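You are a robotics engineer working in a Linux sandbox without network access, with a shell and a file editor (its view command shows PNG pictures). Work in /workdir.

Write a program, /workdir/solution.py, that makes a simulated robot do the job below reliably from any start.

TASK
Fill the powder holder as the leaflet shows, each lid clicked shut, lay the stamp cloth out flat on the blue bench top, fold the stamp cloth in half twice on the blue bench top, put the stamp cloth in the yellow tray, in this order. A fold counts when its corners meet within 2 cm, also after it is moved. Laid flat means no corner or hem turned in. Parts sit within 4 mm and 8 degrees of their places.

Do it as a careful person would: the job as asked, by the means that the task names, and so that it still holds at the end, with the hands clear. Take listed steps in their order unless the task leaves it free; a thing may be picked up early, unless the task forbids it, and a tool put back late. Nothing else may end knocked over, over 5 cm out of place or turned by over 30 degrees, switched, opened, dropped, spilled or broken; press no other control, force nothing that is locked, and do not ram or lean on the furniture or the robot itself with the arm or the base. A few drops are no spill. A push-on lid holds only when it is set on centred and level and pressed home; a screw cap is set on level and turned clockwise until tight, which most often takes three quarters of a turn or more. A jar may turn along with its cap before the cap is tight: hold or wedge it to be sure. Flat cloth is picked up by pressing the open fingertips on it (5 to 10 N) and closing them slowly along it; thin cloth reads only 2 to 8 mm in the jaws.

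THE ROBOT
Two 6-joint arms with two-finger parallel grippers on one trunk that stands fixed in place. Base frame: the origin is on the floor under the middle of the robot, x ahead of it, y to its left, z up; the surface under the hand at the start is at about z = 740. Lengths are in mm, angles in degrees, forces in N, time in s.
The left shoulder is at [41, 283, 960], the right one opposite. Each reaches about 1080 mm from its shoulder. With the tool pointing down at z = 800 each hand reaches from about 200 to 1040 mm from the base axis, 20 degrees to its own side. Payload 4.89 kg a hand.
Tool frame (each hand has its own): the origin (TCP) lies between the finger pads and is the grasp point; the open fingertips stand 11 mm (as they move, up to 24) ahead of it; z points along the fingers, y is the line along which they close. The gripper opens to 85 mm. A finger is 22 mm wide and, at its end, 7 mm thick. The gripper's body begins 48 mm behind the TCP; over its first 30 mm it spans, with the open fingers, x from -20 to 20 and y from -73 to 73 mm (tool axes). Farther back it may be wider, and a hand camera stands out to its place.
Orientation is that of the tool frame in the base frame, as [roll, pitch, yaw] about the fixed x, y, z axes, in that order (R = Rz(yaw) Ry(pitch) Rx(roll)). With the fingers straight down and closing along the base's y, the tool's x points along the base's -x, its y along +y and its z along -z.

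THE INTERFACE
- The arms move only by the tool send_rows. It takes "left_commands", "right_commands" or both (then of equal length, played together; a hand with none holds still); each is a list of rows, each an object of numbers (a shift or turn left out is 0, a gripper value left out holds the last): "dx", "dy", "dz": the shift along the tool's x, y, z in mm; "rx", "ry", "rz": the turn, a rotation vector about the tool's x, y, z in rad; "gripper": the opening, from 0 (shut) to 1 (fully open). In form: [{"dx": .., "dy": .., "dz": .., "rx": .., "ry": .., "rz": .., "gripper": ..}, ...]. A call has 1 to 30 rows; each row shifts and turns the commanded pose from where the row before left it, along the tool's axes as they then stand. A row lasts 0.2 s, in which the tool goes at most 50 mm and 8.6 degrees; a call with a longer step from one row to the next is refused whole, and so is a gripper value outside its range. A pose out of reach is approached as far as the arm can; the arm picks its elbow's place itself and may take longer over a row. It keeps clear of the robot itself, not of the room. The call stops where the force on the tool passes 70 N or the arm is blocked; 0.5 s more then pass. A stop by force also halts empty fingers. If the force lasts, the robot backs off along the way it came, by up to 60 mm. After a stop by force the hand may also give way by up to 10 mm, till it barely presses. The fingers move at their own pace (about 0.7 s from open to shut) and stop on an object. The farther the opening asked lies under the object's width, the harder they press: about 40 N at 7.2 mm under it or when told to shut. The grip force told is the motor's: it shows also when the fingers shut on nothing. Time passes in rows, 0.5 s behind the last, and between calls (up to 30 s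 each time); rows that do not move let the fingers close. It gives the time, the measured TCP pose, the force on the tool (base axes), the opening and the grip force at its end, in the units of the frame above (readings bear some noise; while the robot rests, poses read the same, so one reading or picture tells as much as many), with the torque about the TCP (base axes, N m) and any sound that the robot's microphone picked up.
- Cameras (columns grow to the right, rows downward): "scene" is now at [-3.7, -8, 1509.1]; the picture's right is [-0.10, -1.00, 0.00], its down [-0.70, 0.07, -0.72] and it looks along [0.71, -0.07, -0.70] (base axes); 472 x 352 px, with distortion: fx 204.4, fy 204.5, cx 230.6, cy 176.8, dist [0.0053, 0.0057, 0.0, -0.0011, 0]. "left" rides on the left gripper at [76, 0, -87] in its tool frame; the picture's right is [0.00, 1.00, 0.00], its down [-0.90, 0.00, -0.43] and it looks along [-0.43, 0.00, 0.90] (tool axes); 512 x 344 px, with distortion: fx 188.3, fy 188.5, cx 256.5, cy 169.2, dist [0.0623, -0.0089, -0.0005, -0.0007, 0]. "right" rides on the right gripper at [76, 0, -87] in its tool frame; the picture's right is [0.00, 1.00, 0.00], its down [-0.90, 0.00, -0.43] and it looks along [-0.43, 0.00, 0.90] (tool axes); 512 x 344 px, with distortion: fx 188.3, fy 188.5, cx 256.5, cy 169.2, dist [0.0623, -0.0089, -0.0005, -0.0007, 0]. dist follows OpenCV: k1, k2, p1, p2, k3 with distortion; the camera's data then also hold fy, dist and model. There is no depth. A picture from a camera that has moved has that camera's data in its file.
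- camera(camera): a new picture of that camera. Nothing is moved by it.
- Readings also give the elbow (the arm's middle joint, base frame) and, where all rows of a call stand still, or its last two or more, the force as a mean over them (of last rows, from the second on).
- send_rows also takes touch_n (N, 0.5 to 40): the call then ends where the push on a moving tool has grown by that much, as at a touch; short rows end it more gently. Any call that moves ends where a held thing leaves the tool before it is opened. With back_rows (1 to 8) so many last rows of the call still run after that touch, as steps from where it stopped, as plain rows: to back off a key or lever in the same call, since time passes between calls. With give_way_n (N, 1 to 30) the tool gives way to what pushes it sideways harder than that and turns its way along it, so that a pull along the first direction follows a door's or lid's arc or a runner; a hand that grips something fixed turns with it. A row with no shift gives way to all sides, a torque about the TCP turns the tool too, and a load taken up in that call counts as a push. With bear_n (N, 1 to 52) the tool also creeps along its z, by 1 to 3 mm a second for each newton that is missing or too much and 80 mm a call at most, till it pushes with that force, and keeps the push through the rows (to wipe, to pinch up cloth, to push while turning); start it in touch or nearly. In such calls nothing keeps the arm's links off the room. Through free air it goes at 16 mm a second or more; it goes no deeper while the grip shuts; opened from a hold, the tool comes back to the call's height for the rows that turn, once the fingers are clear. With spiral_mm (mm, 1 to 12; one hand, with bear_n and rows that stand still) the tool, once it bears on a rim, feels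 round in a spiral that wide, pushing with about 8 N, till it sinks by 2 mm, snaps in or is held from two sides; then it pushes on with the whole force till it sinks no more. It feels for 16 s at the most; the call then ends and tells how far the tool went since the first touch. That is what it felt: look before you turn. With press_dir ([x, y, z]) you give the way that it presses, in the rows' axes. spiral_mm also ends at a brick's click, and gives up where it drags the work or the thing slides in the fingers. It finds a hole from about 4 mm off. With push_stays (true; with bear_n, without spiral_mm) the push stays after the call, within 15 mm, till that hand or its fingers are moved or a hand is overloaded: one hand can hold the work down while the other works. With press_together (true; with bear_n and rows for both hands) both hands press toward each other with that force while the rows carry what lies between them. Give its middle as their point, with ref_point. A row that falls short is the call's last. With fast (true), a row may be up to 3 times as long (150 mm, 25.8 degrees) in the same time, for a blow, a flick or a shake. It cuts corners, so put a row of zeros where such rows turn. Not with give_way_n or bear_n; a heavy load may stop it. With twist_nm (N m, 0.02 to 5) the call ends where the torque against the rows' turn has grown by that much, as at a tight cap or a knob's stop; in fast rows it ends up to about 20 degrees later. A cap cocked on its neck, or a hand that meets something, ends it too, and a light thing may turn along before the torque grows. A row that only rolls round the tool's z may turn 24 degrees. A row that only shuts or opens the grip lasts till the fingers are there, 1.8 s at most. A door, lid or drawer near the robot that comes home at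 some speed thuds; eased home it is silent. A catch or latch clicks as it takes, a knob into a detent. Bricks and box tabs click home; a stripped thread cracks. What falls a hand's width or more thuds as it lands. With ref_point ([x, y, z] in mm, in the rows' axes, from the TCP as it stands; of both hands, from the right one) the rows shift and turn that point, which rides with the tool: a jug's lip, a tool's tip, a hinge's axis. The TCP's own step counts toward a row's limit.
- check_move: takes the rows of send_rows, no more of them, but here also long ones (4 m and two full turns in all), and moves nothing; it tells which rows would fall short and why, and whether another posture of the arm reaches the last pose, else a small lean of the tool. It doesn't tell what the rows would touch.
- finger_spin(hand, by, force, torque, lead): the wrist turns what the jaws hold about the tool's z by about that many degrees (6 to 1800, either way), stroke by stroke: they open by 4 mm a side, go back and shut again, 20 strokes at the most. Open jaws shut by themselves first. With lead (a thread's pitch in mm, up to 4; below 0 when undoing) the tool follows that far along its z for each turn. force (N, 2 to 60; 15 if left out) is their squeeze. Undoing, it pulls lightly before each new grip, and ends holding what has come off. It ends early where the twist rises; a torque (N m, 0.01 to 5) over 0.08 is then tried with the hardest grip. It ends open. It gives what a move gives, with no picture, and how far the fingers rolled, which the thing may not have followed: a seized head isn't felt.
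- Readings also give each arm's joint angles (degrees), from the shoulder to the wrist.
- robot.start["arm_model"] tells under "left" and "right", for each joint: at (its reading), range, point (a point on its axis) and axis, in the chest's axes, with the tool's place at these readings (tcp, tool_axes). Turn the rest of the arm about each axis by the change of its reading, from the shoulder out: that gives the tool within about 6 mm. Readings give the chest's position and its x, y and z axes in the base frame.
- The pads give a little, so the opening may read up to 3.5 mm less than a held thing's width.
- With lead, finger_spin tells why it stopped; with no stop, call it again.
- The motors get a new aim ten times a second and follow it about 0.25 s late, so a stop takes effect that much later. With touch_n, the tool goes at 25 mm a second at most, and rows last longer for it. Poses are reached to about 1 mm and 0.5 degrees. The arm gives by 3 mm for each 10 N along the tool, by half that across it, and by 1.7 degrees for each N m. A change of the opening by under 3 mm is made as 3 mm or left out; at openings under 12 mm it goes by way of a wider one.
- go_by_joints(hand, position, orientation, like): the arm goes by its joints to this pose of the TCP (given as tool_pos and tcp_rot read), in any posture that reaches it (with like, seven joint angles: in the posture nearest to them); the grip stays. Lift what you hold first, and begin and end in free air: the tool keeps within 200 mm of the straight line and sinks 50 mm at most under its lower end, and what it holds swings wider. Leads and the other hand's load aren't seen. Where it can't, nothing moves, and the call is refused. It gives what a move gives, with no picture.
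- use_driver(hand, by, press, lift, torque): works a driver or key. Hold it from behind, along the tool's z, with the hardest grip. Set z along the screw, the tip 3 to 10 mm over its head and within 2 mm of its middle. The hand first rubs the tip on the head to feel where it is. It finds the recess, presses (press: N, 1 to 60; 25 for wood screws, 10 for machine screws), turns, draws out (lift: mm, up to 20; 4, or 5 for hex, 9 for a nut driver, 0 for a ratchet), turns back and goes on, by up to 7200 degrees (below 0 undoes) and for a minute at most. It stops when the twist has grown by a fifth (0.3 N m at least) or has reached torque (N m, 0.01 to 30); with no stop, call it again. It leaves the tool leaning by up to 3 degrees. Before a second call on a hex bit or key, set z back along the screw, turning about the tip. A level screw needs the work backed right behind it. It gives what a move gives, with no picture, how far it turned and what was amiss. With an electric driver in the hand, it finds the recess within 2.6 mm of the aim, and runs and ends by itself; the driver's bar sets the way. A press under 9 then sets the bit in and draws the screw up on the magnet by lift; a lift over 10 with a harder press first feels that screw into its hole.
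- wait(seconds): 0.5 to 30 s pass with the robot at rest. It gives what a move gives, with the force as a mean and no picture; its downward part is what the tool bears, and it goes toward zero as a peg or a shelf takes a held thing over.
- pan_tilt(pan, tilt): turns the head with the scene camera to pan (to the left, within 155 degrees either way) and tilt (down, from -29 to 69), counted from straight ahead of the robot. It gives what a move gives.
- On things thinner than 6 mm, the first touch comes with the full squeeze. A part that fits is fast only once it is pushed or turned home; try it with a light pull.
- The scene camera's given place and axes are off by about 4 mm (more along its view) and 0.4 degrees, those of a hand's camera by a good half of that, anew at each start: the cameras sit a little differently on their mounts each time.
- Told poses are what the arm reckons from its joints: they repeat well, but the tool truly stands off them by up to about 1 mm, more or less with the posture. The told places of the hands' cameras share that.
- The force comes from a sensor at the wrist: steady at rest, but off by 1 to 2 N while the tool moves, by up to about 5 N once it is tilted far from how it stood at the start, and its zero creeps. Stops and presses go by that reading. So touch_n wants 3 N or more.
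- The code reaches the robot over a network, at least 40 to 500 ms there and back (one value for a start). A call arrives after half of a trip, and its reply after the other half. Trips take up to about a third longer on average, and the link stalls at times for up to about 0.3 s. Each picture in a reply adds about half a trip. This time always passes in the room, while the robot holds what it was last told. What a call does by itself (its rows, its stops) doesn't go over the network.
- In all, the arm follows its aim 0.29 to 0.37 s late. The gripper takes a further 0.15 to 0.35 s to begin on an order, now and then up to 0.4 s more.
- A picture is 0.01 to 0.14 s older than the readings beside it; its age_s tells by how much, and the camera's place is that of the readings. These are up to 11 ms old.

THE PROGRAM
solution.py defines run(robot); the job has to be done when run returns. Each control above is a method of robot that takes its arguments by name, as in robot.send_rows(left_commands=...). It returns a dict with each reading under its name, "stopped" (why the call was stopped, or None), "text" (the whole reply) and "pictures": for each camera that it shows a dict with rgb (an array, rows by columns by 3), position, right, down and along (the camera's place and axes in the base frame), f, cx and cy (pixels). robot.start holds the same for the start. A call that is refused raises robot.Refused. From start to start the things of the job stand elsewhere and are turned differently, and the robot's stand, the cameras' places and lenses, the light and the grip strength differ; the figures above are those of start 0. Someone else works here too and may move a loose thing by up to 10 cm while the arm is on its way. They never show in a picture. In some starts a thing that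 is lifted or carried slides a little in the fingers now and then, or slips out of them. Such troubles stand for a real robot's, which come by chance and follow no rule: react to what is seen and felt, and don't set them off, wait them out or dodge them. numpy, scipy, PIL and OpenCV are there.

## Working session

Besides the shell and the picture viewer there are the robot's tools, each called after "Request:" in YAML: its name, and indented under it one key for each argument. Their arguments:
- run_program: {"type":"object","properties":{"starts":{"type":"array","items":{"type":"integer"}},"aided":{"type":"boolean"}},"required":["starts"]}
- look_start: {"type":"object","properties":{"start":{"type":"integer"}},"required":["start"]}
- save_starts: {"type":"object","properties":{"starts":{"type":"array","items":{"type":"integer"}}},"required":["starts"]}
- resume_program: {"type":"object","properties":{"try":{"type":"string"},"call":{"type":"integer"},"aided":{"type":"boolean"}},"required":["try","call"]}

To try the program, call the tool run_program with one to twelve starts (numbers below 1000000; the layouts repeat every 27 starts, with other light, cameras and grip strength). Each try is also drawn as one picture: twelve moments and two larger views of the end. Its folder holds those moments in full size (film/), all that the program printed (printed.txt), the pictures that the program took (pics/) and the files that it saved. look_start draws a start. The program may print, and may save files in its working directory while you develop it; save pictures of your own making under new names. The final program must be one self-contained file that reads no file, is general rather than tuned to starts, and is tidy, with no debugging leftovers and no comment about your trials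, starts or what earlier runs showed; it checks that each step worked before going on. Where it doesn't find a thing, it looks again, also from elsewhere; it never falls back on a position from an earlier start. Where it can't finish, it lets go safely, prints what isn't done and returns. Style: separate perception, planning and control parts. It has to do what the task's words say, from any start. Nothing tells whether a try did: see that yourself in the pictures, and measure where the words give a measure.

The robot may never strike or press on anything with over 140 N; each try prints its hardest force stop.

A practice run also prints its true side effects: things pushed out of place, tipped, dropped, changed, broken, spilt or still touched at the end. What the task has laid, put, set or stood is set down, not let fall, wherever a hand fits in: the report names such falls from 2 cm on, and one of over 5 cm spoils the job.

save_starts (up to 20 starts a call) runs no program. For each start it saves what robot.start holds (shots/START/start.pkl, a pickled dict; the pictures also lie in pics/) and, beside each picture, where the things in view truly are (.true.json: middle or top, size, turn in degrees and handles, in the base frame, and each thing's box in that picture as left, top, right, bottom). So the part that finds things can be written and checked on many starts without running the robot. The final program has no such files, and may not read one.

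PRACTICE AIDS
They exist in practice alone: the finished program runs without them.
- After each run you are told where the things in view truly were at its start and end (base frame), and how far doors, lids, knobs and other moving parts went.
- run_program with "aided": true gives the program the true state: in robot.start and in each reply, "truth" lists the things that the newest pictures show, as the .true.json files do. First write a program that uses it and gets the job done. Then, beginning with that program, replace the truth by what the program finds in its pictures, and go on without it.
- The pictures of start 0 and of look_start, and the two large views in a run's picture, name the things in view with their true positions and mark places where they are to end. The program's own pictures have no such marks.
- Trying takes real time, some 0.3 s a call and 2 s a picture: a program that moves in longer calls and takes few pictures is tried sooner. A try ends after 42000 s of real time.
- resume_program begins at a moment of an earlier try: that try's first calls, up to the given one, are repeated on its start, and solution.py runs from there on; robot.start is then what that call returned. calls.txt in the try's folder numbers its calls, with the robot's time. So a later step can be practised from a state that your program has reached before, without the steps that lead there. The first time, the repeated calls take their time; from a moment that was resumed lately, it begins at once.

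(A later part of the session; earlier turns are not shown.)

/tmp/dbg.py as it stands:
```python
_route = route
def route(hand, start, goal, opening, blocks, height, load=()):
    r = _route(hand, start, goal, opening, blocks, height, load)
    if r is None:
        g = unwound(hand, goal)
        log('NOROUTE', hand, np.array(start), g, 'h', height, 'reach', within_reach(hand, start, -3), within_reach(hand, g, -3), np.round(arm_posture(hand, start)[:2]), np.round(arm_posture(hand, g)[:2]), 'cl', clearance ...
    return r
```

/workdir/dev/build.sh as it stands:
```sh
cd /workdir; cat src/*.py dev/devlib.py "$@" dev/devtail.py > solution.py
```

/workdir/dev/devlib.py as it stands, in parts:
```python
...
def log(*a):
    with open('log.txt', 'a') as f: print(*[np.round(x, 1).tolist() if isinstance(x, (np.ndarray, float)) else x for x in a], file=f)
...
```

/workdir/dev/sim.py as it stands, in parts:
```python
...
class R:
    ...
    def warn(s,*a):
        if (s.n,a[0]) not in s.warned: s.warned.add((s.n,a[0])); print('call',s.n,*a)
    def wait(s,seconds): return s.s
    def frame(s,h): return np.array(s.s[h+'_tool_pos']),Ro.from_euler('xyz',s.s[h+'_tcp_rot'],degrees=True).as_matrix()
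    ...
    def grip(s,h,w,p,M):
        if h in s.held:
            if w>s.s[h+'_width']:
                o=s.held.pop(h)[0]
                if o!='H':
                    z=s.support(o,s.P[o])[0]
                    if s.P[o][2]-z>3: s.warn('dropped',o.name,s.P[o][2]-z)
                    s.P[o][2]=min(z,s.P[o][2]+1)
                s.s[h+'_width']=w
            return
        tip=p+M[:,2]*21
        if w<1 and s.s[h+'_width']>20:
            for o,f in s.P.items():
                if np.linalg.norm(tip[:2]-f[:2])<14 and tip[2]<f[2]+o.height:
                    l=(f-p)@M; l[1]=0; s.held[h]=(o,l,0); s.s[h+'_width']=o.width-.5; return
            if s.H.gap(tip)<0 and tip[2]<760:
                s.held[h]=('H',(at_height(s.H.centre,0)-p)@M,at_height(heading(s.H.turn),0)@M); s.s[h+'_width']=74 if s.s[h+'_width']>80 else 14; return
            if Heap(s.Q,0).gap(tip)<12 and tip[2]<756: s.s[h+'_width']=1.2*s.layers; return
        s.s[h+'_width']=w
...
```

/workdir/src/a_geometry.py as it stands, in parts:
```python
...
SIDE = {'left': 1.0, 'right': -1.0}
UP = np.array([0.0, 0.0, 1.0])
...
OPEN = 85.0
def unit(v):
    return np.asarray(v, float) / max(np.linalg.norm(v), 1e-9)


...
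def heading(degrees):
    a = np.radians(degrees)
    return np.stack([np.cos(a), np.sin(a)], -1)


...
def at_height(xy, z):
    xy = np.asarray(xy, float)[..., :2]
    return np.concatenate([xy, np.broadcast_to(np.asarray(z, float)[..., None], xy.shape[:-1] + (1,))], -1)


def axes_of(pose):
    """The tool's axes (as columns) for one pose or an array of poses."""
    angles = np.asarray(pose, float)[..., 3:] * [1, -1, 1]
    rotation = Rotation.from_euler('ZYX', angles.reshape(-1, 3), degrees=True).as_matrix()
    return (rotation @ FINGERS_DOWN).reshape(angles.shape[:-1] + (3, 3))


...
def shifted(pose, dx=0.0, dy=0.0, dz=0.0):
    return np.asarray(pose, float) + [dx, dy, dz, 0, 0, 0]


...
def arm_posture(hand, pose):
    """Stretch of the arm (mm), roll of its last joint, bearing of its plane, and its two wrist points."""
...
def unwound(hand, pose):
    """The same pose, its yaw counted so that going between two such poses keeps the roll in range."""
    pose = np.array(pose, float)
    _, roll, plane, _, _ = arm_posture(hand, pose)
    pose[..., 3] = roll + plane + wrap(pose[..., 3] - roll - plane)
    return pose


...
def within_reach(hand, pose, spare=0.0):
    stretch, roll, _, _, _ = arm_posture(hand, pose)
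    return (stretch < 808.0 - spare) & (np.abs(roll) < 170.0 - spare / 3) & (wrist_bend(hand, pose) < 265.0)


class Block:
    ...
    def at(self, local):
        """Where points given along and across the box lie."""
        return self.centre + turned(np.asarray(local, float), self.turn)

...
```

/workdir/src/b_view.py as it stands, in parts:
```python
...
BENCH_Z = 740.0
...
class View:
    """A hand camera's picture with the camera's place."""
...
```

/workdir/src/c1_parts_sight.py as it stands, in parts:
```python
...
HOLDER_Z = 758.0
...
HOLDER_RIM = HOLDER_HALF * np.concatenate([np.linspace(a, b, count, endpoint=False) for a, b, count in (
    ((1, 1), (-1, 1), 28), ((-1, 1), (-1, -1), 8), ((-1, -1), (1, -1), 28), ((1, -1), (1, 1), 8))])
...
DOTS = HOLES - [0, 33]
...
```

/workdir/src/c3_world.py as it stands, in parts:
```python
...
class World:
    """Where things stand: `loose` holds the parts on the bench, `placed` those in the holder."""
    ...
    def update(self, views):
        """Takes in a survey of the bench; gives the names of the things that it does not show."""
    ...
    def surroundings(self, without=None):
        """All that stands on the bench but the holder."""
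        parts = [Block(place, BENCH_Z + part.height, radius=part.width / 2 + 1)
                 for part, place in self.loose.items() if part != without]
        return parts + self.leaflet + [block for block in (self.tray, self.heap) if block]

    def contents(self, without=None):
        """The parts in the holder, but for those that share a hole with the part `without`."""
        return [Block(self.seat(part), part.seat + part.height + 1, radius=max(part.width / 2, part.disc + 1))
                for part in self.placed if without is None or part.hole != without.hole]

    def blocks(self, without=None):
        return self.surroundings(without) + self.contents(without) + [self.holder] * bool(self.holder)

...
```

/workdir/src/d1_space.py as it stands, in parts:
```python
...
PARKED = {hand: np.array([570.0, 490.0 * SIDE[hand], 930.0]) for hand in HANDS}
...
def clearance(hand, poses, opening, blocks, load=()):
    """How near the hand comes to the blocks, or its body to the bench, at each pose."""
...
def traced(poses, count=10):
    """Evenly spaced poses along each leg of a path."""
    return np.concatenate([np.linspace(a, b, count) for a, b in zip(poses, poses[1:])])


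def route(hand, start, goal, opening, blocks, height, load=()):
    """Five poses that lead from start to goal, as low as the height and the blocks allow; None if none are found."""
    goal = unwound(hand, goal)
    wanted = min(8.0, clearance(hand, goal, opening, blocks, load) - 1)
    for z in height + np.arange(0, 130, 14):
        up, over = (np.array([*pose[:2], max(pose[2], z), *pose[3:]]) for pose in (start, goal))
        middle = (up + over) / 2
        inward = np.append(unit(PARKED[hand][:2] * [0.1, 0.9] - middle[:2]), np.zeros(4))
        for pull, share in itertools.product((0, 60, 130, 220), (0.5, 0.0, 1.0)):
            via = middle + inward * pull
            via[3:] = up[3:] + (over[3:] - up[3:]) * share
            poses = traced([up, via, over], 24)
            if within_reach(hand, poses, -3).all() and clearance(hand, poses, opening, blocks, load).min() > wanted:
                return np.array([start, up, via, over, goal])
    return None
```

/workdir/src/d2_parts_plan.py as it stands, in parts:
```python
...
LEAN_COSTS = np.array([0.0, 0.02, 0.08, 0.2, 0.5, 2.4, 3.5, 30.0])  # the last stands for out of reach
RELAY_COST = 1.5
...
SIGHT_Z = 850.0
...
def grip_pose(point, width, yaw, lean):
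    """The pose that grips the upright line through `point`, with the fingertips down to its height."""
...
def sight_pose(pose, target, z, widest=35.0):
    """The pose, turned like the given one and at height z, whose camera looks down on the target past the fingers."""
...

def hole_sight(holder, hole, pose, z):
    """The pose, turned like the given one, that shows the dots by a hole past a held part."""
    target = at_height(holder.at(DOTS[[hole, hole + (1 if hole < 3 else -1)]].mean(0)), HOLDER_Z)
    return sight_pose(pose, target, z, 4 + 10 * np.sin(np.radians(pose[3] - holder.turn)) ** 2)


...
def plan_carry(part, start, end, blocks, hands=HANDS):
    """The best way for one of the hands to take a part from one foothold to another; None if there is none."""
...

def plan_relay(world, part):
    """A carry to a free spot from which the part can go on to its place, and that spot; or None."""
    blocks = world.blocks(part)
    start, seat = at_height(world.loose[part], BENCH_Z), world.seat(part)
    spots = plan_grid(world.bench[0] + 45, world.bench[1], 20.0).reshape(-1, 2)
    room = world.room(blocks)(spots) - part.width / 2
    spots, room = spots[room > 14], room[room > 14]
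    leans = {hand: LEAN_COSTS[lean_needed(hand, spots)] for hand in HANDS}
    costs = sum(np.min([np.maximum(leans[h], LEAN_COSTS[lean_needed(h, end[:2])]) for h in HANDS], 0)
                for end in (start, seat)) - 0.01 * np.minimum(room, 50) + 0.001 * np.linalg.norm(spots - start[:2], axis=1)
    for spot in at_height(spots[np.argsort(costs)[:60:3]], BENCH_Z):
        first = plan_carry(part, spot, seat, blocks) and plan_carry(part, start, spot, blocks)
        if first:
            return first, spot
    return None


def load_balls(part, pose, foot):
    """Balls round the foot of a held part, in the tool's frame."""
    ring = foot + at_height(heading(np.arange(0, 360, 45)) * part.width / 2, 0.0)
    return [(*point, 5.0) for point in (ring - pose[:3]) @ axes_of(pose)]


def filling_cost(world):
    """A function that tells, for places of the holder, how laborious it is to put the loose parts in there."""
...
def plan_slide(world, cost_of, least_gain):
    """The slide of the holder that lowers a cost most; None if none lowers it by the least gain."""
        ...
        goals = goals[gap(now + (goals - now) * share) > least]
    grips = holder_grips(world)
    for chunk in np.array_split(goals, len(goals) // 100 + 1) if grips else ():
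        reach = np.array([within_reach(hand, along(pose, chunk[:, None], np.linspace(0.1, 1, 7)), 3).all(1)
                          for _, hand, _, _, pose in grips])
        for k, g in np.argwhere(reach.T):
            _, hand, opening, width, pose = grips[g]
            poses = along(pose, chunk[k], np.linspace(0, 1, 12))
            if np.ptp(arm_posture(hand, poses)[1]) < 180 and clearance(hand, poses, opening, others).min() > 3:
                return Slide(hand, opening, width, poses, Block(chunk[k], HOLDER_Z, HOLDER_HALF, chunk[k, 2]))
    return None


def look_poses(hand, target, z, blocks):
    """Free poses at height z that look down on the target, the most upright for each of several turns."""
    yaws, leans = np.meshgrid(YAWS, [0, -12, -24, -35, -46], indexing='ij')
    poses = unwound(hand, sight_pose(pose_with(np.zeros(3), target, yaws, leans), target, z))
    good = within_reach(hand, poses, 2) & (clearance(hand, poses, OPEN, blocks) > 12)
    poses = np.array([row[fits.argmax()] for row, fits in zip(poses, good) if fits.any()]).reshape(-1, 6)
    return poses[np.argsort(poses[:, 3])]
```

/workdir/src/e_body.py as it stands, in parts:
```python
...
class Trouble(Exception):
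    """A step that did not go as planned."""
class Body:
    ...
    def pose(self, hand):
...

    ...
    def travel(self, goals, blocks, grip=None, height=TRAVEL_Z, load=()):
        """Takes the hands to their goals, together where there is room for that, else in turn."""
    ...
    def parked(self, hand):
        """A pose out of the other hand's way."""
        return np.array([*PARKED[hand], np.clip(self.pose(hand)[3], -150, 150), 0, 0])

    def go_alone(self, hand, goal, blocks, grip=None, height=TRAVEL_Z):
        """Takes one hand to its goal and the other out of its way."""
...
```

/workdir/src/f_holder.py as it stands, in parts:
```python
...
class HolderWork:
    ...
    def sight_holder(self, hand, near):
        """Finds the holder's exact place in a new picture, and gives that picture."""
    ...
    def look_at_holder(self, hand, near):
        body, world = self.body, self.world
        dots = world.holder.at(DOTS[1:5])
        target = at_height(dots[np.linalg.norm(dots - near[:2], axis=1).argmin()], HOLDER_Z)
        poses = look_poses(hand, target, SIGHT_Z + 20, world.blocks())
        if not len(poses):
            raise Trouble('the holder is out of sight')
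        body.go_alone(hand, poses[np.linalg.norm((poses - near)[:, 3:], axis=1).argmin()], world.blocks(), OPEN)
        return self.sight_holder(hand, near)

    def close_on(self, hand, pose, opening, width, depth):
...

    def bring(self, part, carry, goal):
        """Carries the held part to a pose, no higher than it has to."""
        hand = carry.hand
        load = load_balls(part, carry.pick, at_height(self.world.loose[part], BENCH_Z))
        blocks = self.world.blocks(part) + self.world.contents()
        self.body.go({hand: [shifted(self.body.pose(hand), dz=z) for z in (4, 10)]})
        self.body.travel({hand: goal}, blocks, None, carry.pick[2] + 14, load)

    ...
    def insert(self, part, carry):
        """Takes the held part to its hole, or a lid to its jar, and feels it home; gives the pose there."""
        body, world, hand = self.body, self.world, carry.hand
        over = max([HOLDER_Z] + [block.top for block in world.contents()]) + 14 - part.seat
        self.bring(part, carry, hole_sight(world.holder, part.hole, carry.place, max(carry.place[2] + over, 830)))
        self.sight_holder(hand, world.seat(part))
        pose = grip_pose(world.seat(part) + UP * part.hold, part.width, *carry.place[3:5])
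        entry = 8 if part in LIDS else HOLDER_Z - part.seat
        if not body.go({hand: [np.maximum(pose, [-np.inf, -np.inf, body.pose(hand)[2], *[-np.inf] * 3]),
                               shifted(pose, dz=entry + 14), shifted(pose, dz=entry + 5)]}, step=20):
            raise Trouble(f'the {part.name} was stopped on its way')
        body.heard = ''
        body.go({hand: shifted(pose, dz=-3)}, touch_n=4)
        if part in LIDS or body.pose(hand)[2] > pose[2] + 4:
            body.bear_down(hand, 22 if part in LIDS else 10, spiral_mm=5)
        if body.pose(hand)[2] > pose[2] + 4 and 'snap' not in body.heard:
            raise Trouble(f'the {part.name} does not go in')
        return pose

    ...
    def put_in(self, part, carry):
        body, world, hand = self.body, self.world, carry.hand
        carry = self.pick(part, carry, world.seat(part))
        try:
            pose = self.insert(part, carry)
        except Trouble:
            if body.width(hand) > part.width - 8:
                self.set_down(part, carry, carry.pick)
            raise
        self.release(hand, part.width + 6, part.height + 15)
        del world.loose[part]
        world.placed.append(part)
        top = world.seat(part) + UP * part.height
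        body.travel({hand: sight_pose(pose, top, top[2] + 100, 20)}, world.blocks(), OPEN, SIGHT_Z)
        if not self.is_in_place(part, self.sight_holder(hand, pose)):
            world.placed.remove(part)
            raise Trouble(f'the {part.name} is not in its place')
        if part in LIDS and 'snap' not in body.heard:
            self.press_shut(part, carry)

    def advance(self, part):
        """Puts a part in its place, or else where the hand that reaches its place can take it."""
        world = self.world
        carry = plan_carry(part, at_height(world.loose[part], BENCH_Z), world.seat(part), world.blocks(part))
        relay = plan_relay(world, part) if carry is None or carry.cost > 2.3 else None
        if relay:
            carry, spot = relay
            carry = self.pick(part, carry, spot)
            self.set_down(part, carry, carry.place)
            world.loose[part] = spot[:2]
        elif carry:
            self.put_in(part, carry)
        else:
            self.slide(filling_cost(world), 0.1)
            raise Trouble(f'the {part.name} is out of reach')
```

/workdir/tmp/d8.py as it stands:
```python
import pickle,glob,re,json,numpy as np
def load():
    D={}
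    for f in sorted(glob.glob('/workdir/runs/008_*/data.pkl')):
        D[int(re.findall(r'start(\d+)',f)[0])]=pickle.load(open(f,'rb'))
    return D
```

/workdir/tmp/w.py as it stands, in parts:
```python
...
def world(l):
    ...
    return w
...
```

```bash
cd /workdir; python3 - <<'EOF'
import re
p='src/d1_space.py'; s=open(p).read()
s=s.replace('''def route(hand, start''','''def drawn_in(hand, pose):
    """The pose, moved toward the shoulder as far as it takes for the arm to stretch there."""
    poses = pose + np.append(unit([60.0, 420.0 * SIDE[hand]] - pose[:2]), np.zeros(4)) * np.arange(0, 90, 3)[:, None]
    return poses[(arm_posture(hand, poses)[0] < 809).argmax()]


def route(hand, start''')
s=s.replace("up, over = (np.array([*pose[:2], max(pose[2], z), *pose[3:]]) for pose in (start, goal))","up, over = (drawn_in(hand, shifted(pose, dz=max(z - pose[2], 0))) for pose in (start, goal))")
open(p,'w').write(s)
p='src/d2_parts_plan.py'; s=open(p).read()
s=s.replace("""            if np.ptp(arm_posture(hand, poses)[1]) < 180 and clearance(hand, poses, opening, others).min() > 3:
""","""            if (np.ptp(arm_posture(hand, poses)[1]) < 180 and within_reach(hand, shifted(poses[-1], dz=60))
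                    and clearance(hand, poses, opening, others).min() > 3):
""")
open(p,'w').write(s)
EOF
bash dev/build.sh dev/trace.py /tmp/dbg.py; (for s in 0 4 6 11; do python3 dev/sim.py $s 10 > /tmp/o$s.txt 2>&1; done) & (for s in 12 15 16 21; do python3 dev/sim.py $s 10 > /tmp/o$s.txt 2>&1; done); wait; for s in 0 4 6 11 12 15 16 21; do cat /tmp/o$s.txt; grep -h -E "NOROUTE|TROUBLE|Error|holder " /tmp/mock/start$s/log.txt; done
```

```text
Trying again: the fingers missed.
Trying again: the fingers missed.
Trying again: the fingers missed.
Trying again: the fingers missed.
Trying again: the fingers missed.
Trying again: the fingers missed.
0 calls 240 pics 93 clock 446 cpu 102 placed 9
eal 102.3

holder [885.0, -9.0] -79 ? cost 0.8 t 52
   TROUBLE ('the fingers missed',)  pic 52
   TROUBLE ('the fingers missed',)  pic 59
   TROUBLE ('the fingers missed',)  pic 66
   TROUBLE ('the fingers missed',)  pic 73
   TROUBLE ('the fingers missed',)  pic 80
   TROUBLE ('the fingers missed',)  pic 87
   TROUBLE (Trouble('the fingers missed'),)  pic 93
Trying again: there is no free way for the hand.
Trying again: there is no free way for the hand.
Trying again: there is no free way for the hand.
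Trying again: there is no free way for the hand.
Trying again: there is no free way for the hand.
Trying again: there is no free way for the hand.
4 calls 55 pics 62 clock 140 cpu 72 placed 0
real 71.9

holder [923.0, -147.0] -58 ? cost 3.3 t 52
NOROUTE left [851.2, -106.5, 925.0, -150.0, -35.0, 0.0] [867.8, -55.6, 925.0, 82.5, -46.0, 0.0] h 860.0 reach True True [803.0, -122.0] [784.0, 96.0] cl 142.3 119.5
   TROUBLE ('there is no free way for the hand',)  pic 16
NOROUTE left [851.2, -108.4, 925.0, -150.0, -35.0, 0.0] [867.8, -57.6, 925.0, 82.5, -46.0, 0.0] h 860.0 reach True True [804.0, -122.0] [785.0, 96.0] cl 142.3 119.7
   TROUBLE ('there is no free way for the hand',)  pic 24
NOROUTE left [851.2, -108.4, 925.0, -150.0, -35.0, 0.0] [867.8, -57.6, 925.0, 82.5, -46.0, 0.0] h 860.0 reach True True [804.0, -122.0] [785.0, 96.0] cl 142.3 119.7
   TROUBLE ('there is no free way for the hand',)  pic 32
NOROUTE left [851.2, -108.4, 925.0, -150.0, -35.0, 0.0] [867.8, -57.6, 925.0, 82.5, -46.0, 0.0] h 860.0 reach True True [804.0, -122.0] [785.0, 96.0] cl 142.3 119.7
   TROUBLE ('there is no free way for the hand',)  pic 40
NOROUTE left [851.2, -108.4, 925.0, -150.0, -35.0, 0.0] [867.8, -57.6, 925.0, 82.5, -46.0, 0.0] h 860.0 reach True True [804.0, -122.0] [785.0, 96.0] cl 142.3 119.7
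   TROUBLE ('there is no free way for the hand',)  pic 48
NOROUTE left [851.2, -108.4, 925.0, -150.0, -35.0, 0.0] [867.8, -57.6, 925.0, 82.5, -46.0, 0.0] h 860.0 reach True True [804.0, -122.0] [785.0, 96.0] cl 142.3 119.7
   TROUBLE ('there is no free way for the hand',)  pic 56
   TROUBLE (Trouble('there is no free way for the hand'),)  pic 62
call 48 load hits [804.  51. 787.]
call 49 load hits [854.  55. 794.]
call 82 load hits [828.  10. 794.]
call 111 left hits [835.  58. 830. 135. -10.   0.] -4.5
call 111 load hits [836.  58. 805.]
call 112 left hits [853.  55. 830. 135. -10.   0.] -4.5
call 112 load hits [854.  55. 805.]
call 128 load hits [735.  87. 790.]
call 128 left hits [814.  32. 826. 136. -20.   0.] -4.5
call 145 left hits [835.  77. 820. 147. -28.   0.] -5.8
call 145 load hits [838.  75. 794.]
Trying again: the fingers missed.
Trying again: the fingers missed.
Trying again: the fingers missed.
Trying again: the fingers missed.
Trying again: the fingers missed.
Trying again: the fingers missed.
6 calls 239 pics 91 clock 443 cpu 110 placed 9
eal 110.2

holder [923.0, -25.0] -73 ? cost 3.3 t 53
   TROUBLE ('the fingers missed',)  pic 50
   TROUBLE ('the fingers missed',)  pic 57
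   TROUBLE ('the fingers missed',)  pic 64
   TROUBLE ('the fingers missed',)  pic 71
   TROUBLE ('the fingers missed',)  pic 78
   TROUBLE ('the fingers missed',)  pic 85
   TROUBLE (Trouble('the fingers missed'),)  pic 91
Trying again: there is no free way for the hand.
Trying again: there is no free way for the hand.
Trying again: there is no free way for the hand.
Trying again: there is no free way for the hand.
Trying again: there is no free way for the hand.
Trying again: there is no free way for the hand.
11 calls 33 pics 54 clock 90 cpu 102 placed 0
eal 102.3

NOROUTE right [932.2, -53.2, 925.0, -90.0, -46.0, 0.0] [896.5, 19.2, 925.0, 142.5, -46.0, 0.0] h 860.0 reach True True [794.0, -96.0] [789.0, 122.0] cl 123.1 100.7
   TROUBLE ('there is no free way for the hand',)  pic 8
NOROUTE right [932.2, -53.2, 925.0, -90.0, -46.0, 0.0] [896.5, 19.2, 925.0, 142.5, -46.0, 0.0] h 860.0 reach True True [794.0, -96.0] [789.0, 122.0] cl 123.1 100.7
   TROUBLE ('there is no free way for the hand',)  pic 16
NOROUTE right [932.2, -53.2, 925.0, -90.0, -46.0, 0.0] [896.5, 19.2, 925.0, 142.5, -46.0, 0.0] h 860.0 reach True True [794.0, -96.0] [789.0, 122.0] cl 123.1 101.2
   TROUBLE ('there is no free way for the hand',)  pic 24
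NOROUTE right [932.2, -53.2, 925.0, -90.0, -46.0, 0.0] [896.5, 19.2, 925.0, 142.5, -46.0, 0.0] h 860.0 reach True True [794.0, -96.0] [789.0, 122.0] cl 123.1 102.0
   TROUBLE ('there is no free way for the hand',)  pic 32
NOROUTE right [932.2, -53.2, 925.0, -90.0, -46.0, 0.0] [896.5, 19.2, 925.0, 142.5, -46.0, 0.0] h 860.0 reach True True [794.0, -96.0] [789.0, 122.0] cl 123.1 101.2
   TROUBLE ('there is no free way for the hand',)  pic 40
NOROUTE right [932.2, -53.2, 925.0, -90.0, -46.0, 0.0] [896.5, 19.2, 925.0, 142.5, -46.0, 0.0] h 860.0 reach True True [794.0, -96.0] [789.0, 122.0] cl 123.1 101.4
   TROUBLE ('there is no free way for the hand',)  pic 48
   TROUBLE (Trouble('there is no free way for the hand'),)  pic 54
Trying again: there is no free way for the hand.
Trying again: there is no free way for the hand.
Trying again: there is no free way for the hand.
Trying again: there is no free way for the hand.
Trying again: there is no free way for the hand.
Trying again: there is no free way for the hand.
12 calls 33 pics 54 clock 97 cpu 102 placed 0
eal 102.1

NOROUTE right [1045.2, -266.5, 925.0, -120.0, -46.0, 0.0] [1032.0, -200.0, 925.0, 142.5, -46.0, 0.0] h 860.0 reach True True [801.0, -120.0] [806.0, 140.0] cl 152.8 152.8
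   TROUBLE ('there is no free way for the hand',)  pic 8
NOROUTE right [1045.2, -266.5, 925.0, -120.0, -46.0, 0.0] [1032.0, -200.0, 925.0, 142.5, -46.0, 0.0] h 860.0 reach True True [801.0, -120.0] [806.0, 140.0] cl 152.8 152.8
   TROUBLE ('there is no free way for the hand',)  pic 16
NOROUTE right [1045.2, -266.5, 925.0, -120.0, -46.0, 0.0] [1032.0, -200.0, 925.0, 142.5, -46.0, 0.0] h 860.0 reach True True [801.0, -120.0] [806.0, 140.0] cl 152.8 152.8
   TROUBLE ('there is no free way for the hand',)  pic 24
NOROUTE right [1045.2, -266.5, 925.0, -120.0, -46.0, 0.0] [1032.0, -200.0, 925.0, 142.5, -46.0, 0.0] h 860.0 reach True True [801.0, -120.0] [806.0, 140.0] cl 152.8 152.8
   TROUBLE ('there is no free way for the hand',)  pic 32
NOROUTE right [1045.2, -266.5, 925.0, -120.0, -46.0, 0.0] [1032.0, -200.0, 925.0, 142.5, -46.0, 0.0] h 860.0 reach True True [801.0, -120.0] [806.0, 140.0] cl 152.8 152.8
   TROUBLE ('there is no free way for the hand',)  pic 40
NOROUTE right [1045.2, -266.5, 925.0, -120.0, -46.0, 0.0] [1032.0, -200.0, 925.0, 142.5, -46.0, 0.0] h 860.0 reach True True [801.0, -120.0] [806.0, 140.0] cl 152.8 152.8
   TROUBLE ('there is no free way for the hand',)  pic 48
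   TROUBLE (Trouble('there is no free way for the hand'),)  pic 54
Trying again: there is no free way for the hand.
Trying again: there is no free way for the hand.
Trying again: there is no free way for the hand.
Trying again: there is no free way for the hand.
Trying again: there is no free way for the hand.
Trying again: there is no free way for the hand.
15 calls 33 pics 54 clock 96 cpu 91 placed 0
real 91.1

NOROUTE right [1037.4, -390.0, 925.0, -120.0, -46.0, 0.0] [1028.1, -319.1, 925.0, 135.0, -46.0, 0.0] h 860.0 reach True True [799.0, -109.0] [784.0, 139.0] cl 152.8 152.8
   TROUBLE ('there is no free way for the hand',)  pic 8
NOROUTE right [1037.4, -390.0, 925.0, -120.0, -46.0, 0.0] [1028.1, -319.1, 925.0, 135.0, -46.0, 0.0] h 860.0 reach True True [799.0, -109.0] [784.0, 139.0] cl 152.8 152.8
   TROUBLE ('there is no free way for the hand',)  pic 16
NOROUTE right [1038.4, -390.0, 925.0, -120.0, -46.0, 0.0] [1029.1, -319.1, 925.0, 135.0, -46.0, 0.0] h 860.0 reach True True [800.0, -109.0] [785.0, 139.0] cl 152.8 152.8
   TROUBLE ('there is no free way for the hand',)  pic 24
NOROUTE right [1037.4, -390.0, 925.0, -120.0, -46.0, 0.0] [1028.1, -319.1, 925.0, 135.0, -46.0, 0.0] h 860.0 reach True True [799.0, -109.0] [784.0, 139.0] cl 152.8 152.8
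   TROUBLE ('there is no free way for the hand',)  pic 32
NOROUTE right [1037.4, -390.0, 925.0, -120.0, -46.0, 0.0] [1028.1, -319.1, 925.0, 135.0, -46.0, 0.0] h 860.0 reach True True [799.0, -109.0] [784.0, 139.0] cl 152.8 152.8
   TROUBLE ('there is no free way for the hand',)  pic 40
NOROUTE right [1038.4, -390.0, 925.0, -120.0, -46.0, 0.0] [1029.1, -319.1, 925.0, 135.0, -46.0, 0.0] h 860.0 reach True True [800.0, -109.0] [785.0, 139.0] cl 152.8 152.8
   TROUBLE ('there is no free way for the hand',)  pic 48
   TROUBLE (Trouble('there is no free way for the hand'),)  pic 54
Trying again: there is no free way for the hand.
Trying again: there is no free way for the hand.
Trying again: there is no free way for the hand.
Trying again: there is no free way for the hand.
Trying again: there is no free way for the hand.
Trying again: there is no free way for the hand.
16 calls 33 pics 54 clock 88 cpu 93 placed 0
real 92.7

NOROUTE right [926.9, -139.4, 925.0, -82.5, -35.0, 0.0] [919.1, -116.5, 925.0, 120.0, -35.0, 0.0] h 860.0 reach True True [805.0, -82.0] [801.0, 103.0] cl 149.9 147.9
   TROUBLE ('there is no free way for the hand',)  pic 8
NOROUTE right [926.9, -139.4, 925.0, -82.5, -35.0, 0.0] [919.1, -116.5, 925.0, 120.0, -35.0, 0.0] h 860.0 reach True True [805.0, -82.0] [801.0, 103.0] cl 149.7 147.7
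   TROUBLE ('there is no free way for the hand',)  pic 16
NOROUTE right [926.9, -139.4, 925.0, -82.5, -35.0, 0.0] [919.1, -116.5, 925.0, 120.0, -35.0, 0.0] h 860.0 reach True True [805.0, -82.0] [801.0, 103.0] cl 149.7 147.6
   TROUBLE ('there is no free way for the hand',)  pic 24
NOROUTE right [926.9, -139.4, 925.0, -82.5, -35.0, 0.0] [919.1, -116.5, 925.0, 120.0, -35.0, 0.0] h 860.0 reach True True [805.0, -82.0] [801.0, 103.0] cl 149.6 147.6
   TROUBLE ('there is no free way for the hand',)  pic 32
NOROUTE right [926.9, -139.4, 925.0, -82.5, -35.0, 0.0] [919.1, -116.5, 925.0, 120.0, -35.0, 0.0] h 860.0 reach True True [805.0, -82.0] [801.0, 103.0] cl 149.8 147.7
   TROUBLE ('there is no free way for the hand',)  pic 40
NOROUTE right [926.9, -139.4, 925.0, -82.5, -35.0, 0.0] [919.1, -116.5, 925.0, 120.0, -35.0, 0.0] h 860.0 reach True True [805.0, -82.0] [801.0, 103.0] cl 149.9 147.8
   TROUBLE ('there is no free way for the hand',)  pic 48
   TROUBLE (Trouble('there is no free way for the hand'),)  pic 54
Trying again: there is no free way for the hand.
Trying again: there is no free way for the hand.
Trying again: there is no free way for the hand.
Trying again: there is no free way for the hand.
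Trying again: there is no free way for the hand.
Trying again: there is no free way for the hand.
21 calls 33 pics 54 clock 94 cpu 97 placed 0
real 96.8

NOROUTE right [954.6, -114.1, 925.0, -90.0, -46.0, -0.0] [922.7, -37.2, 925.0, 135.0, -46.0, 0.0] h 860.0 reach True True [805.0, -90.0] [798.0, 117.0] cl 152.8 93.6
   TROUBLE ('there is no free way for the hand',)  pic 8
NOROUTE right [954.6, -114.1, 925.0, -90.0, -46.0, -0.0] [922.7, -37.2, 925.0, 135.0, -46.0, 0.0] h 860.0 reach True True [805.0, -90.0] [798.0, 117.0] cl 152.8 93.6
   TROUBLE ('there is no free way for the hand',)  pic 16
NOROUTE right [954.6, -114.1, 925.0, -90.0, -46.0, -0.0] [922.7, -37.2, 925.0, 135.0, -46.0, 0.0] h 860.0 reach True True [805.0, -90.0] [798.0, 117.0] cl 152.8 93.6
   TROUBLE ('there is no free way for the hand',)  pic 24
NOROUTE right [954.6, -114.1, 925.0, -90.0, -46.0, -0.0] [922.7, -37.2, 925.0, 135.0, -46.0, 0.0] h 860.0 reach True True [805.0, -90.0] [798.0, 117.0] cl 152.8 93.6
   TROUBLE ('there is no free way for the hand',)  pic 32
NOROUTE right [954.6, -114.1, 925.0, -90.0, -46.0, -0.0] [922.7, -37.2, 925.0, 135.0, -46.0, 0.0] h 860.0 reach True True [805.0, -90.0] [798.0, 117.0] cl 152.8 93.6
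   TROUBLE ('there is no free way for the hand',)  pic 40
NOROUTE right [954.6, -114.1, 925.0, -90.0, -46.0, -0.0] [922.7, -37.2, 925.0, 135.0, -46.0, 0.0] h 860.0 reach True True [805.0, -90.0] [798.0, 117.0] cl 152.8 93.6
   TROUBLE ('there is no free way for the hand',)  pic 48
   TROUBLE (Trouble('there is no free way for the hand'),)  pic 54
```

```bash
cd /workdir; python3 - <<'EOF'
p='src/d1_space.py'; s=open(p).read()
a=s.index('def route(hand')
s=s[:a]+'''def route(hand, start, goal, opening, blocks, height, load=()):
    """Six poses that lead from start to goal, as low as the height and the blocks allow; None if none are found."""
    goal = unwound(hand, goal)
    wanted = min(8.0, clearance(hand, goal, opening, blocks, load) - 1)
    for z in height + np.arange(0, 130, 14):
        up, over = (drawn_in(hand, shifted(pose, dz=max(z - pose[2], 0))) for pose in (start, goal))
        inward = np.append(unit(PARKED[hand][:2] * [0.1, 0.9] - (up + over)[:2] / 2), np.zeros(4))
        for pull, shares in itertools.product((0, 60, 130, 220, 330), ((0.33, 0.67), (0, 1), (0, 0), (1, 1))):
            vias = up + (over - up) * np.array([[0.33] * 3 + [shares[0]] * 3, [0.67] * 3 + [shares[1]] * 3]) + inward * pull
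            poses = traced([up, *vias, over], 18)
            if within_reach(hand, poses, -3).all() and clearance(hand, poses, opening, blocks, load).min() > wanted:
                return np.array([start, up, *vias, over, goal])
    return None
'''
open(p,'w').write(s)
p='dev/sim.py'; s=open(p).read()
s=s.replace("if np.linalg.norm(tip[:2]-f[:2])<14 and tip[2]<f[2]+o.height:","if np.linalg.norm(tip[:2]-f[:2])<14 and tip[2]<f[2]+o.height and s.s[h+'_width']<80:")
s=s.replace("print('call',s.n,*a)","print('call',s.n,*a,[f.name for f in __import__('traceback').extract_stack() if 'solution' in f.filename and f.name not in('g','send','go','run','persist','<lambda>')][-3:])")
open(p,'w').write(s)
EOF
cat > dev/dry.sh <<'EOF'
#!/bin/bash
# dry runs of several starts, two at a time, with terse output
cd /workdir; printf '%s\n' "$@" | xargs -P 2 -I{} sh -c 'OMP_NUM_THREADS=1 python3 dev/sim.py {} 1 > /tmp/o{}.txt 2>&1'
for s in "$@"; do grep -v -E '^Trying|^$' /tmp/o$s.txt | tail -${N:-5} | cut -c1-170; grep -h -E "NOROUTE|TROUBLE|Error" /tmp/mock/start$s/log.txt | head -2 | cut -c1-200; done
EOF
chmod +x dev/dry.sh; cp /tmp/dbg.py dev/dbg.py
bash dev/build.sh dev/trace.py dev/dbg.py; dev/dry.sh 0 4 6 11 12 15 16 21
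```

```text
Still running in the background as job /tmp/bash_jobs.1000/ffcc50748e0b (pid 6163).
```

```bash
ps aux | grep sim.py | head; tail -n 3 /tmp/mock/start{0,4,6,11,12,15,16,21}/log.txt | cut -c1-200
```

```text
agent     6174  0.0  0.0   3660  2412 ?        S    13:52   0:00 xargs -P 2 -I{} sh -c OMP_NUM_THREADS=1 python3 dev/sim.py {} 1 > /tmp/o{}.txt 2>&1
agent     6189  0.0  0.1   5260  4204 ?        S    13:53   0:00 sh -c OMP_NUM_THREADS=1 python3 dev/sim.py 12 1 > /tmp/o12.txt 2>&1
agent     6424  0.0  0.0   4320  2656 ?        S    14:08   0:00 grep sim.py
==> /tmp/mock/start0/log.txt <==
330 brush r10 err? w29.5 T[0.0, 0.0, -1.0] seen [0.1, -0.0]
holder [1029.0, -165.0] -103 ? cost 0.0 t 362
END real 43.8

==> /tmp/mock/start4/log.txt <==
348 brush r20 err? w29.5 T[0.0, 0.0, -1.0] seen [0.0, -0.1]
holder [935.0, -327.0] -162 ? cost 0.0 t 369
END real 56.7

==> /tmp/mock/start6/log.txt <==
survey [] pic 56 front 650.5 worst 0
holder [1055.0, -421.0] -65 ? cost 0.0 t 381
END real 46.8

==> /tmp/mock/start11/log.txt <==
Trouble: the champagne jar is not to be found

END real 30.6

==> /tmp/mock/start12/log.txt <==
13990 brush l-0 err? w29.5
14006 brush l-0 err? w29.5
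14021 brush l-0 err? w29.5

==> /tmp/mock/start15/log.txt <==
350 brush l10 err? w29.5 T[0.0, 0.0, -1.5] seen [0.2, 0.1]
holder [981.0, -423.0] 118 ? cost 0.0 t 369
END real 51.7

==> /tmp/mock/start16/log.txt <==
290 brush r10 err? w29.5 T[0.0, 0.0, -1.5] seen [-0.0, -0.1]
holder [1029.0, -110.0] -101 ? cost 0.0 t 305
END real 36.8

==> /tmp/mock/start21/log.txt <==
290 brush l-0 err? w29.5 T[0.0, 0.0, -1.5] seen [-0.2, -0.0]
holder [1017.0, -268.0] 72 ? cost 0.0 t 308
END real 39.6
```

```bash
kill -- -$(cat /tmp/bash_jobs.1000/ffcc50748e0b/pid); cd /workdir; sed -i 's/OMP_NUM_THREADS=1 python3/OMP_NUM_THREADS=1 timeout ${TMO:-150} python3/' dev/dry.sh; for s in 0 4 6 11 15 16 21; do grep -v -E '^Trying|^$' /tmp/o$s.txt | tail -9 | cut -c1-170; grep -h -E "NOROUTE|TROUBLE|Error" /tmp/mock/start$s/log.txt | head -2 | cut -c1-200; done; head -16 /tmp/mock/start12/log.txt | cut -c1-120; head -12 /tmp/mock/start11/log.txt | cut -c1-120; rm -f /tmp/mock/start*/pic_*
```

```text
0 calls 189 pics 53 clock 362 cpu 44 placed 10
4 calls 183 pics 63 clock 369 cpu 57 placed 10
NOROUTE left [851.4, -122.8, 879.0, -187.5, -35.0, 0.0] [570.0, 490.0, 930.0, -150.0, 0.0, 0.0] h 850.0 reach True False [746.0, -162.0] [450.0, -173.0] cl 86.1 199.3
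   TROUBLE ('there is no free way for the hand',)  pic 27
call 111 left hits [835.  58. 830. 135. -10.   0.] -4.5 ['insert', 'bring', 'travel']
call 111 load hits [836.  58. 805.] ['insert', 'bring', 'travel']
call 112 left hits [853.  55. 830. 135. -10.   0.] -4.5 ['advance', 'put_in', 'insert']
call 112 load hits [854.  55. 805.] ['advance', 'put_in', 'insert']
call 128 load hits [734.  83. 793.] ['insert', 'bring', 'travel']
call 128 left hits [787.  49. 825. 136. -20.   0.] -2.0 ['insert', 'bring', 'travel']
call 145 left hits [833.  65. 822. 146. -28.   0.] -4.5 ['insert', 'bring', 'travel']
call 145 load hits [836.  64. 796.] ['insert', 'bring', 'travel']
6 calls 201 pics 58 clock 381 cpu 47 placed 10
   TROUBLE ('the holder is out of sight',)  pic 50
11 calls 23 pics 26 clock 59 cpu 31 placed 0
NOROUTE right [730.3, 1.9, 870.0, 187.5, 0.0, 0.0] [570.0, -490.0, 930.0, 150.0, 0.0, 0.0] h 860.0 reach True False [697.0, 165.0] [450.0, 173.0] cl 49.8 177.8
   TROUBLE ('there is no free way for the hand',)  pic 12
call 153 right out of reach [ 946. -136.  848.  -75.  -10.   -0.] [829. -82.] ['insert', 'bring', 'travel']
call 154 right out of reach [ 934. -122.  848.  -75.  -10.    0.] [822. -83.] ['advance', 'put_in', 'insert']
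15 calls 179 pics 61 clock 369 cpu 52 placed 10
NOROUTE right [907.1, -144.5, 879.0, 172.5, -20.0, 0.0] [570.0, -490.0, 930.0, 150.0, 0.0, 0.0] h 860.0 reach True False [720.0, 162.0] [450.0, 173.0] cl 61.9 159.4
   TROUBLE ('there is no free way for the hand',)  pic 21
16 calls 157 pics 48 clock 305 cpu 37 placed 10
call 63 left out of reach [932.  59. 833.  53.  -0.   0.] [842.  67.] ['insert', 'bring', 'travel']
call 64 left out of reach [916.  52. 833.  52.  -0.  -0.] [830.  68.] ['advance', 'put_in', 'insert']
call 118 left out of reach [ 875.  -55.  830. -105.   -0.    0.] [841. -83.] ['insert', 'bring', 'travel']
call 119 left out of reach [ 871.  -39.  830. -105.   -0.    0.] [830. -84.] ['advance', 'put_in', 'insert']
call 131 left out of reach [904.   3. 847. -60.  -0.   0.] [842. -42.] ['insert', 'bring', 'travel']
call 132 left out of reach [890.  16. 847. -60.  -0.  -0.] [823. -42.] ['advance', 'put_in', 'insert']
call 136 left out of reach [864.  14. 916. -60.  -0.   0.] [815. -42.] ['advance', 'put_in', 'travel']
call 143 left out of reach [908.  70. 874. -30.  -0.   0.] [823. -16.] ['insert', 'bring', 'travel']
21 calls 157 pics 48 clock 308 cpu 40 placed 10
survey [] pic 6 front 600.5 worst 0
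mount right [-0.99, -2.17, -0.36, 0.13, 0.02, 0.04]
holder [933.0, -88.0] 57 ? cost 2.1 t 41
66 champagne jar r-0 err? w41.5 T[0.0, 0.0, -1.5] seen [0.4, -0.7]
mount left [-0.11, 1.74, 2.55, 0.11, 0.22, -0.14]
101 white jar l28 err? w41.5 T[0.0, 0.0, -1.5] seen [-0.3, 0.8]
122 teal jar r20 err? w41.5 T[0.0, 0.0, -1.5] seen [0.1, 0.0]
146 ruby jar r20 err? w41.5 T[0.0, 0.0, -1.5] seen [0.2, 0.1]
172 gold lid r10 err? w43.9 T[0.0, 0.0, 0.5] B22[-0.1, 0.0, 0.0]* <> seen [0.1, -0.2]
203 white lid l28 err? w43.9 T[0.0, 0.0, 0.5] B22[-0.1, 0.0, 0.0] <> seen [-0.1, 0.0] pressed snap
227 teal lid l28 err? w43.9 T[0.0, 0.0, 0.5] B22[-0.0, 0.0, 0.0]* <> seen [-0.1, 0.1]
258 red lid r20 err? w43.9 T[0.0, 0.0, 0.5] B22[-0.1, 0.0, 0.0] <> seen [0.1, -0.0] pressed snap
281 dabber r28 err? w21.5 T[0.0, 0.0, -1.5] seen [-0.5, -0.4]
298 brush l-0 err? w29.5
314 brush l-0 err? w29.5
330 brush l-0 err? w29.5
survey [] pic 6 front 650.5 worst 0
mount right [0.88, -0.19, 2.65, -0.25, 0.21, -0.04]
holder [839.0, -11.0] 188 ? cost 0.6 t 39
NOROUTE right [730.3, 1.9, 870.0, 187.5, 0.0, 0.0] [570.0, -490.0, 930.0, 150.0, 0.0, 0.0] h 860.0 reach True False [697
   TROUBLE ('there is no free way for the hand',)  pic 12
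survey ['champagne jar'] pic 18 front 650.5 worst 0
survey ['champagne jar'] pic 26 front 650.5 worst 0
   TROUBLE ('the champagne jar is not to be found',)  pic 26
Traceback (most recent call last):
  File "/workdir/solution.py", line 1521, in persist
    step()
    ~~~~^^
```

```bash
cd /workdir; python3 - <<'EOF'
import re
def sub(p,a,b):
    s=open(p).read(); assert a in s,(p,a); open(p,'w').write(s.replace(a,b))
sub('src/e_body.py',"np.clip(self.pose(hand)[3], -150, 150)","np.clip(self.pose(hand)[3], -120, 120)")
sub('src/d2_parts_plan.py','''def hole_sight(holder, hole, pose, z):
    """The pose, turned like the given one, that shows the dots by a hole past a held part."""
    target = at_height(holder.at(DOTS[[hole, hole + (1 if hole < 3 else -1)]].mean(0)), HOLDER_Z)
    return sight_pose(pose, target, z, 4 + 10 * np.sin(np.radians(pose[3] - holder.turn)) ** 2)
''','''def hole_sight(world, part, carry, load):
    """The lowest free pose near a part's hole from which the camera sees the dots past the held part."""
    hand, pose, hole = carry.hand, carry.place, part.hole
    target = at_height(world.holder.at(DOTS[[hole, hole + (1 if hole < 3 else -1)]].mean(0)), HOLDER_Z)
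    widest = 4 + 10 * np.sin(np.radians(pose[3] - world.holder.turn)) ** 2
    for z in np.arange(826, 900, 6):
        sight = drawn_in(hand, sight_pose(pose, target, z, widest))
        way = traced([sight, shifted(pose, dz=z - pose[2])])
        if clearance(hand, way, part.width, world.blocks(part) + world.contents(), load).min() > 6:
            break
    return sight
''')
sub('src/d2_parts_plan.py','''def plan_relay(world, part):
    """A carry to a free spot from which the part can go on to its place, and that spot; or None."""''','''def plan_relay(world, part, limit):
    """A carry to a free spot from which the part goes on to its place at under that cost, and the spot; or None."""''')
sub('src/d2_parts_plan.py','''        first = plan_carry(part, spot, seat, blocks) and plan_carry(part, start, spot, blocks)
        if first:
''','''        onward = plan_carry(part, spot, seat, blocks)
        first = onward and onward.cost < limit and plan_carry(part, start, spot, blocks)
        if first:
''')
sub('src/f_holder.py',"relay = plan_relay(world, part) if carry is None or carry.cost > 2.3 else None","cost = carry.cost if carry else np.inf\n        relay = plan_relay(world, part, cost - RELAY_COST) if cost > LEAN_COSTS[5] else None")
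sub('src/f_holder.py','''    def bring(self, part, carry, goal):
        """Carries the held part to a pose, no higher than it has to."""
        hand = carry.hand
        load = load_balls(part, carry.pick, at_height(self.world.loose[part], BENCH_Z))
''','''    def bring(self, part, carry, goal):
        """Carries the held part to a pose, no higher than it has to."""
        hand, load = carry.hand, load_balls(part, carry.pick)
''')
sub('src/d2_parts_plan.py','''def load_balls(part, pose, foot):
    """Balls round the foot of a held part, in the tool's frame."""
    ring = foot + at_height(heading(np.arange(0, 360, 45)) * part.width / 2, 0.0)
    return [(*point, 5.0) for point in (ring - pose[:3]) @ axes_of(pose)]
''','''def load_balls(part, pose):
    """Balls round the foot of a part that is held in such a pose, in the tool's frame."""
    grip = grip_pose(UP * part.hold, part.width, *pose[3:5])
    ring = at_height(heading(np.arange(0, 360, 45)) * part.width / 2, 0.0)
    return [(*point, 5.0) for point in (ring - grip[:3]) @ axes_of(grip)]
''')
sub('src/f_holder.py','''        over = max([HOLDER_Z] + [block.top for block in world.contents()]) + 14 - part.seat
        self.bring(part, carry, hole_sight(world.holder, part.hole, carry.place, max(carry.place[2] + over, 830)))
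''','''        self.bring(part, carry, hole_sight(world, part, carry, load_balls(part, carry.pick)))
''')
sub('src/f_holder.py',"body.travel({hand: sight_pose(pose, top, top[2] + 100, 20)}","body.travel({hand: drawn_in(hand, sight_pose(pose, top, top[2] + 100, 20))}")
sub('src/f_holder.py','''        dots = world.holder.at(DOTS[1:5])
        target = at_height(dots[np.linalg.norm(dots - near[:2], axis=1).argmin()], HOLDER_Z)
        poses = look_poses(hand, target, SIGHT_Z + 20, world.blocks())
        if not len(poses):
            raise Trouble('the holder is out of sight')
        body.go_alone(hand, poses[np.linalg.norm((poses - near)[:, 3:], axis=1).argmin()], world.blocks(), OPEN)
        return self.sight_holder(hand, near)
''','''        for dot in sorted(at_height(world.holder.at(DOTS), HOLDER_Z), key=lambda dot: np.linalg.norm(dot - near[:3])):
            poses = look_poses(hand, dot, SIGHT_Z + 20, world.blocks())
            if len(poses):
                body.go_alone(hand, poses[np.linalg.norm((poses - near)[:, 3:], axis=1).argmin()], world.blocks(), OPEN)
                return self.sight_holder(hand, near)
        raise Trouble('the holder is out of sight')
''')
EOF
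bash dev/build.sh dev/trace.py dev/dbg.py; python3 - <<'EOF'
import json
T=json.load(open('/workdir/tmp/layouts.json'))['11']
for k,v in T.items(): print(k, v.get('centre',v.get('top')), v.get('yaw'))
EOF
timeout 400 dev/dry.sh 11 12 6 21
```

```text
powder holder [1024.0, -37.0, 749.0] 179.0
champagne powder jar [795.0, -18.0, 757.0] -29.0
white powder jar [927.0, 177.0, 757.0] -79.0
teal powder jar [929.0, 303.0, 757.0] -49.0
ruby powder jar [692.0, 157.0, 757.0] -89.0
anti static dabber [735.0, -17.0, 776.0] 45.0
powder brush [893.0, 74.0, 776.0] -155.0
gold jar lid [741.0, 394.0, 746.0] 107.0
white jar lid [822.0, 121.0, 746.0] -25.0
teal jar lid [736.0, 92.0, 746.0] 0.0
red jar lid [793.0, 221.0, 746.0] 140.0
stamp cloth [796.0, -160.0, 756.0] None
blue bench top [919.0, -125.0, 740.0] -90.0
cloth tray [811.0, -435.0, 744.0] -113.0
yellow tray [811.0, -435.0, 751.0] -113.0
powder leaflet [1089.0, 270.0, 873.0] -90.0
11 calls 161 pics 48 clock 319 cpu 33 placed 10
12 calls 172 pics 49 clock 345 cpu 30 placed 10
6 calls 197 pics 53 clock 384 cpu 32 placed 10
21 calls 157 pics 48 clock 307 cpu 30 placed 10
```

```bash
cd /workdir; cut -c1-130 /tmp/mock/start11/log.txt | head -8; cat tmp/lib.py | head -40; cat tmp/w.py | head -30
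```

```text
survey [] pic 6 front 650.5 worst 0
mount right [0.88, -0.19, 2.65, -0.25, 0.21, -0.04]
holder [839.0, -11.0] 188 ? cost 0.6 t 39
mount left [0.09, 2.19, 4.23, -0.04, -0.06, -0.03]
   ! 58.0 touch []
71 champagne jar l28 err? w41.5 T[0.0, 0.0, -1.5] seen [-0.0, 0.1]
95 white jar l20 err? w41.5 T[0.0, -0.0, -1.5] seen [0.0, 0.0]
116 teal jar l10 err? w41.5 T[0.0, 0.0, -1.5] seen [0.0, 0.0]
import sys,glob; sys.path.insert(0,'/workdir/tmp')
from d8 import *
for f in sorted(glob.glob('/workdir/src/*.py')): exec(compile(open(f).read(),f,'exec'))
def views(d,tag=None):
    cast={}; out=[]
    for s in d['shots']:
        if s['tag']=='survey' or tag is None or s['tag']==tag:
            v=View(s['pic'],cast.get(s['cam'])); cast[s['cam']]=v.cast; v.tag=s['tag']; v.cam=s['cam']
            if tag is None or s['tag']==tag: out.append(v)
    return out
exec(open('/workdir/tmp/p1.py').read().split('if __name__')[0])
LAY=json.load(open('/workdir/tmp/layouts.json'))
def world(l):
    T=LAY[str(l)]; w=World(); B=np.array(T['blue bench top']['top'][:2]); w.bench=B+np.array([[-274,-622],[272,620]]); w.grid=plan_grid(w.bench[0]+10,w.bench[1]-10,2.5); w.front=B[0]-269
    t=T.get('powder leaflet'); c=np.array(t['centre'][:2]) if t else B+[170,370]
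    w.leaflet=[Block((c[0]-102+.5*r+100,c[1]+4),740+r+38,(100,218)) for r in range(0,266,38)]
    t=T.get('yellow tray',dict(centre=B+[-60,-380],yaw=0)); w.tray=Block(t['centre'],762,(103,105),t['yaw'])
    t=T['stamp cloth']; q=np.array(t['corners'])[:,:2]; w.heap=Heap(np.vstack([q,np.array(t['centre'][:2])+heading(np.arange(0,360,30))*[95,92]]),770)
    t=T['powder holder']; w.holder=Block(t['centre'],758,HOLDER_HALF,t['yaw']); w.loose={p:np.array(T[NAME[p]]['centre'][:2]) for p in PARTS}
    return w
def draw(w,l,holders):
    g=plan_grid((560,-800),(1230,700),4.); im=np.full(g.shape[:2]+(3,),40,np.uint8); im[((g>w.bench[0])&(g<w.bench[1])).all(-1)]=(150,130,110)
    for b in w.surroundings(): im[b.gap(g)<0]=(160,80,140) if b is w.heap else (220,220,220)
    for h,c in zip(holders,[(60,60,60),(40,80,140),(0,160,0),(0,0,200),(200,0,0)]): im[abs(h.gap(g)+3)<4]=c; im[np.linalg.norm(g-h.at([137,0]),axis=-1)<12]=c
    im=im[::-1,::-1].copy(); cv2.putText(im,str(l),(3,14),0,.5,(255,255,255)); return im
```

```bash
cd /workdir; cat > /tmp/t.py <<'EOF'
import sys,glob,pickle,json
for f in sorted(glob.glob('/workdir/src/*.py')): exec(compile(open(f).read(),f,'exec'))
P=[pickle.load(open(f'/tmp/mock/start11/pic_{k:03d}.pkl','rb')) for k in range(1,7)]
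w=World(); print(w.update([View(p['pic']) for p in P])); print(w.holder.centre,w.holder.turn,{p.name:v.tolist() for p,v in w.loose.items()})
s=plan_slide(w,filling_cost(w),0.7); print(s.goal.centre,s.goal.turn,s.hand)
room=w.room(w.surroundings()); print(room(s.goal.at(HOLDER_RIM)).min())
EOF
python3 /tmp/t.py
```

```text
[]
[1026.  -36.] 179.5 {'brush': [892.5, 72.5], 'teal jar': [927.5, 302.5], 'teal lid': [732.5, 90.0], 'white jar': [925.0, 177.5], 'white lid': [817.5, 120.0], 'dabber': [732.5, -17.5], 'ruby jar': [687.5, 157.5], 'red lid': [790.0, 220.0], 'champagne jar': [792.5, -20.0], 'gold lid': [737.5, 392.5]}
[839. -11.] 187.5 right
10.882366094914765
```

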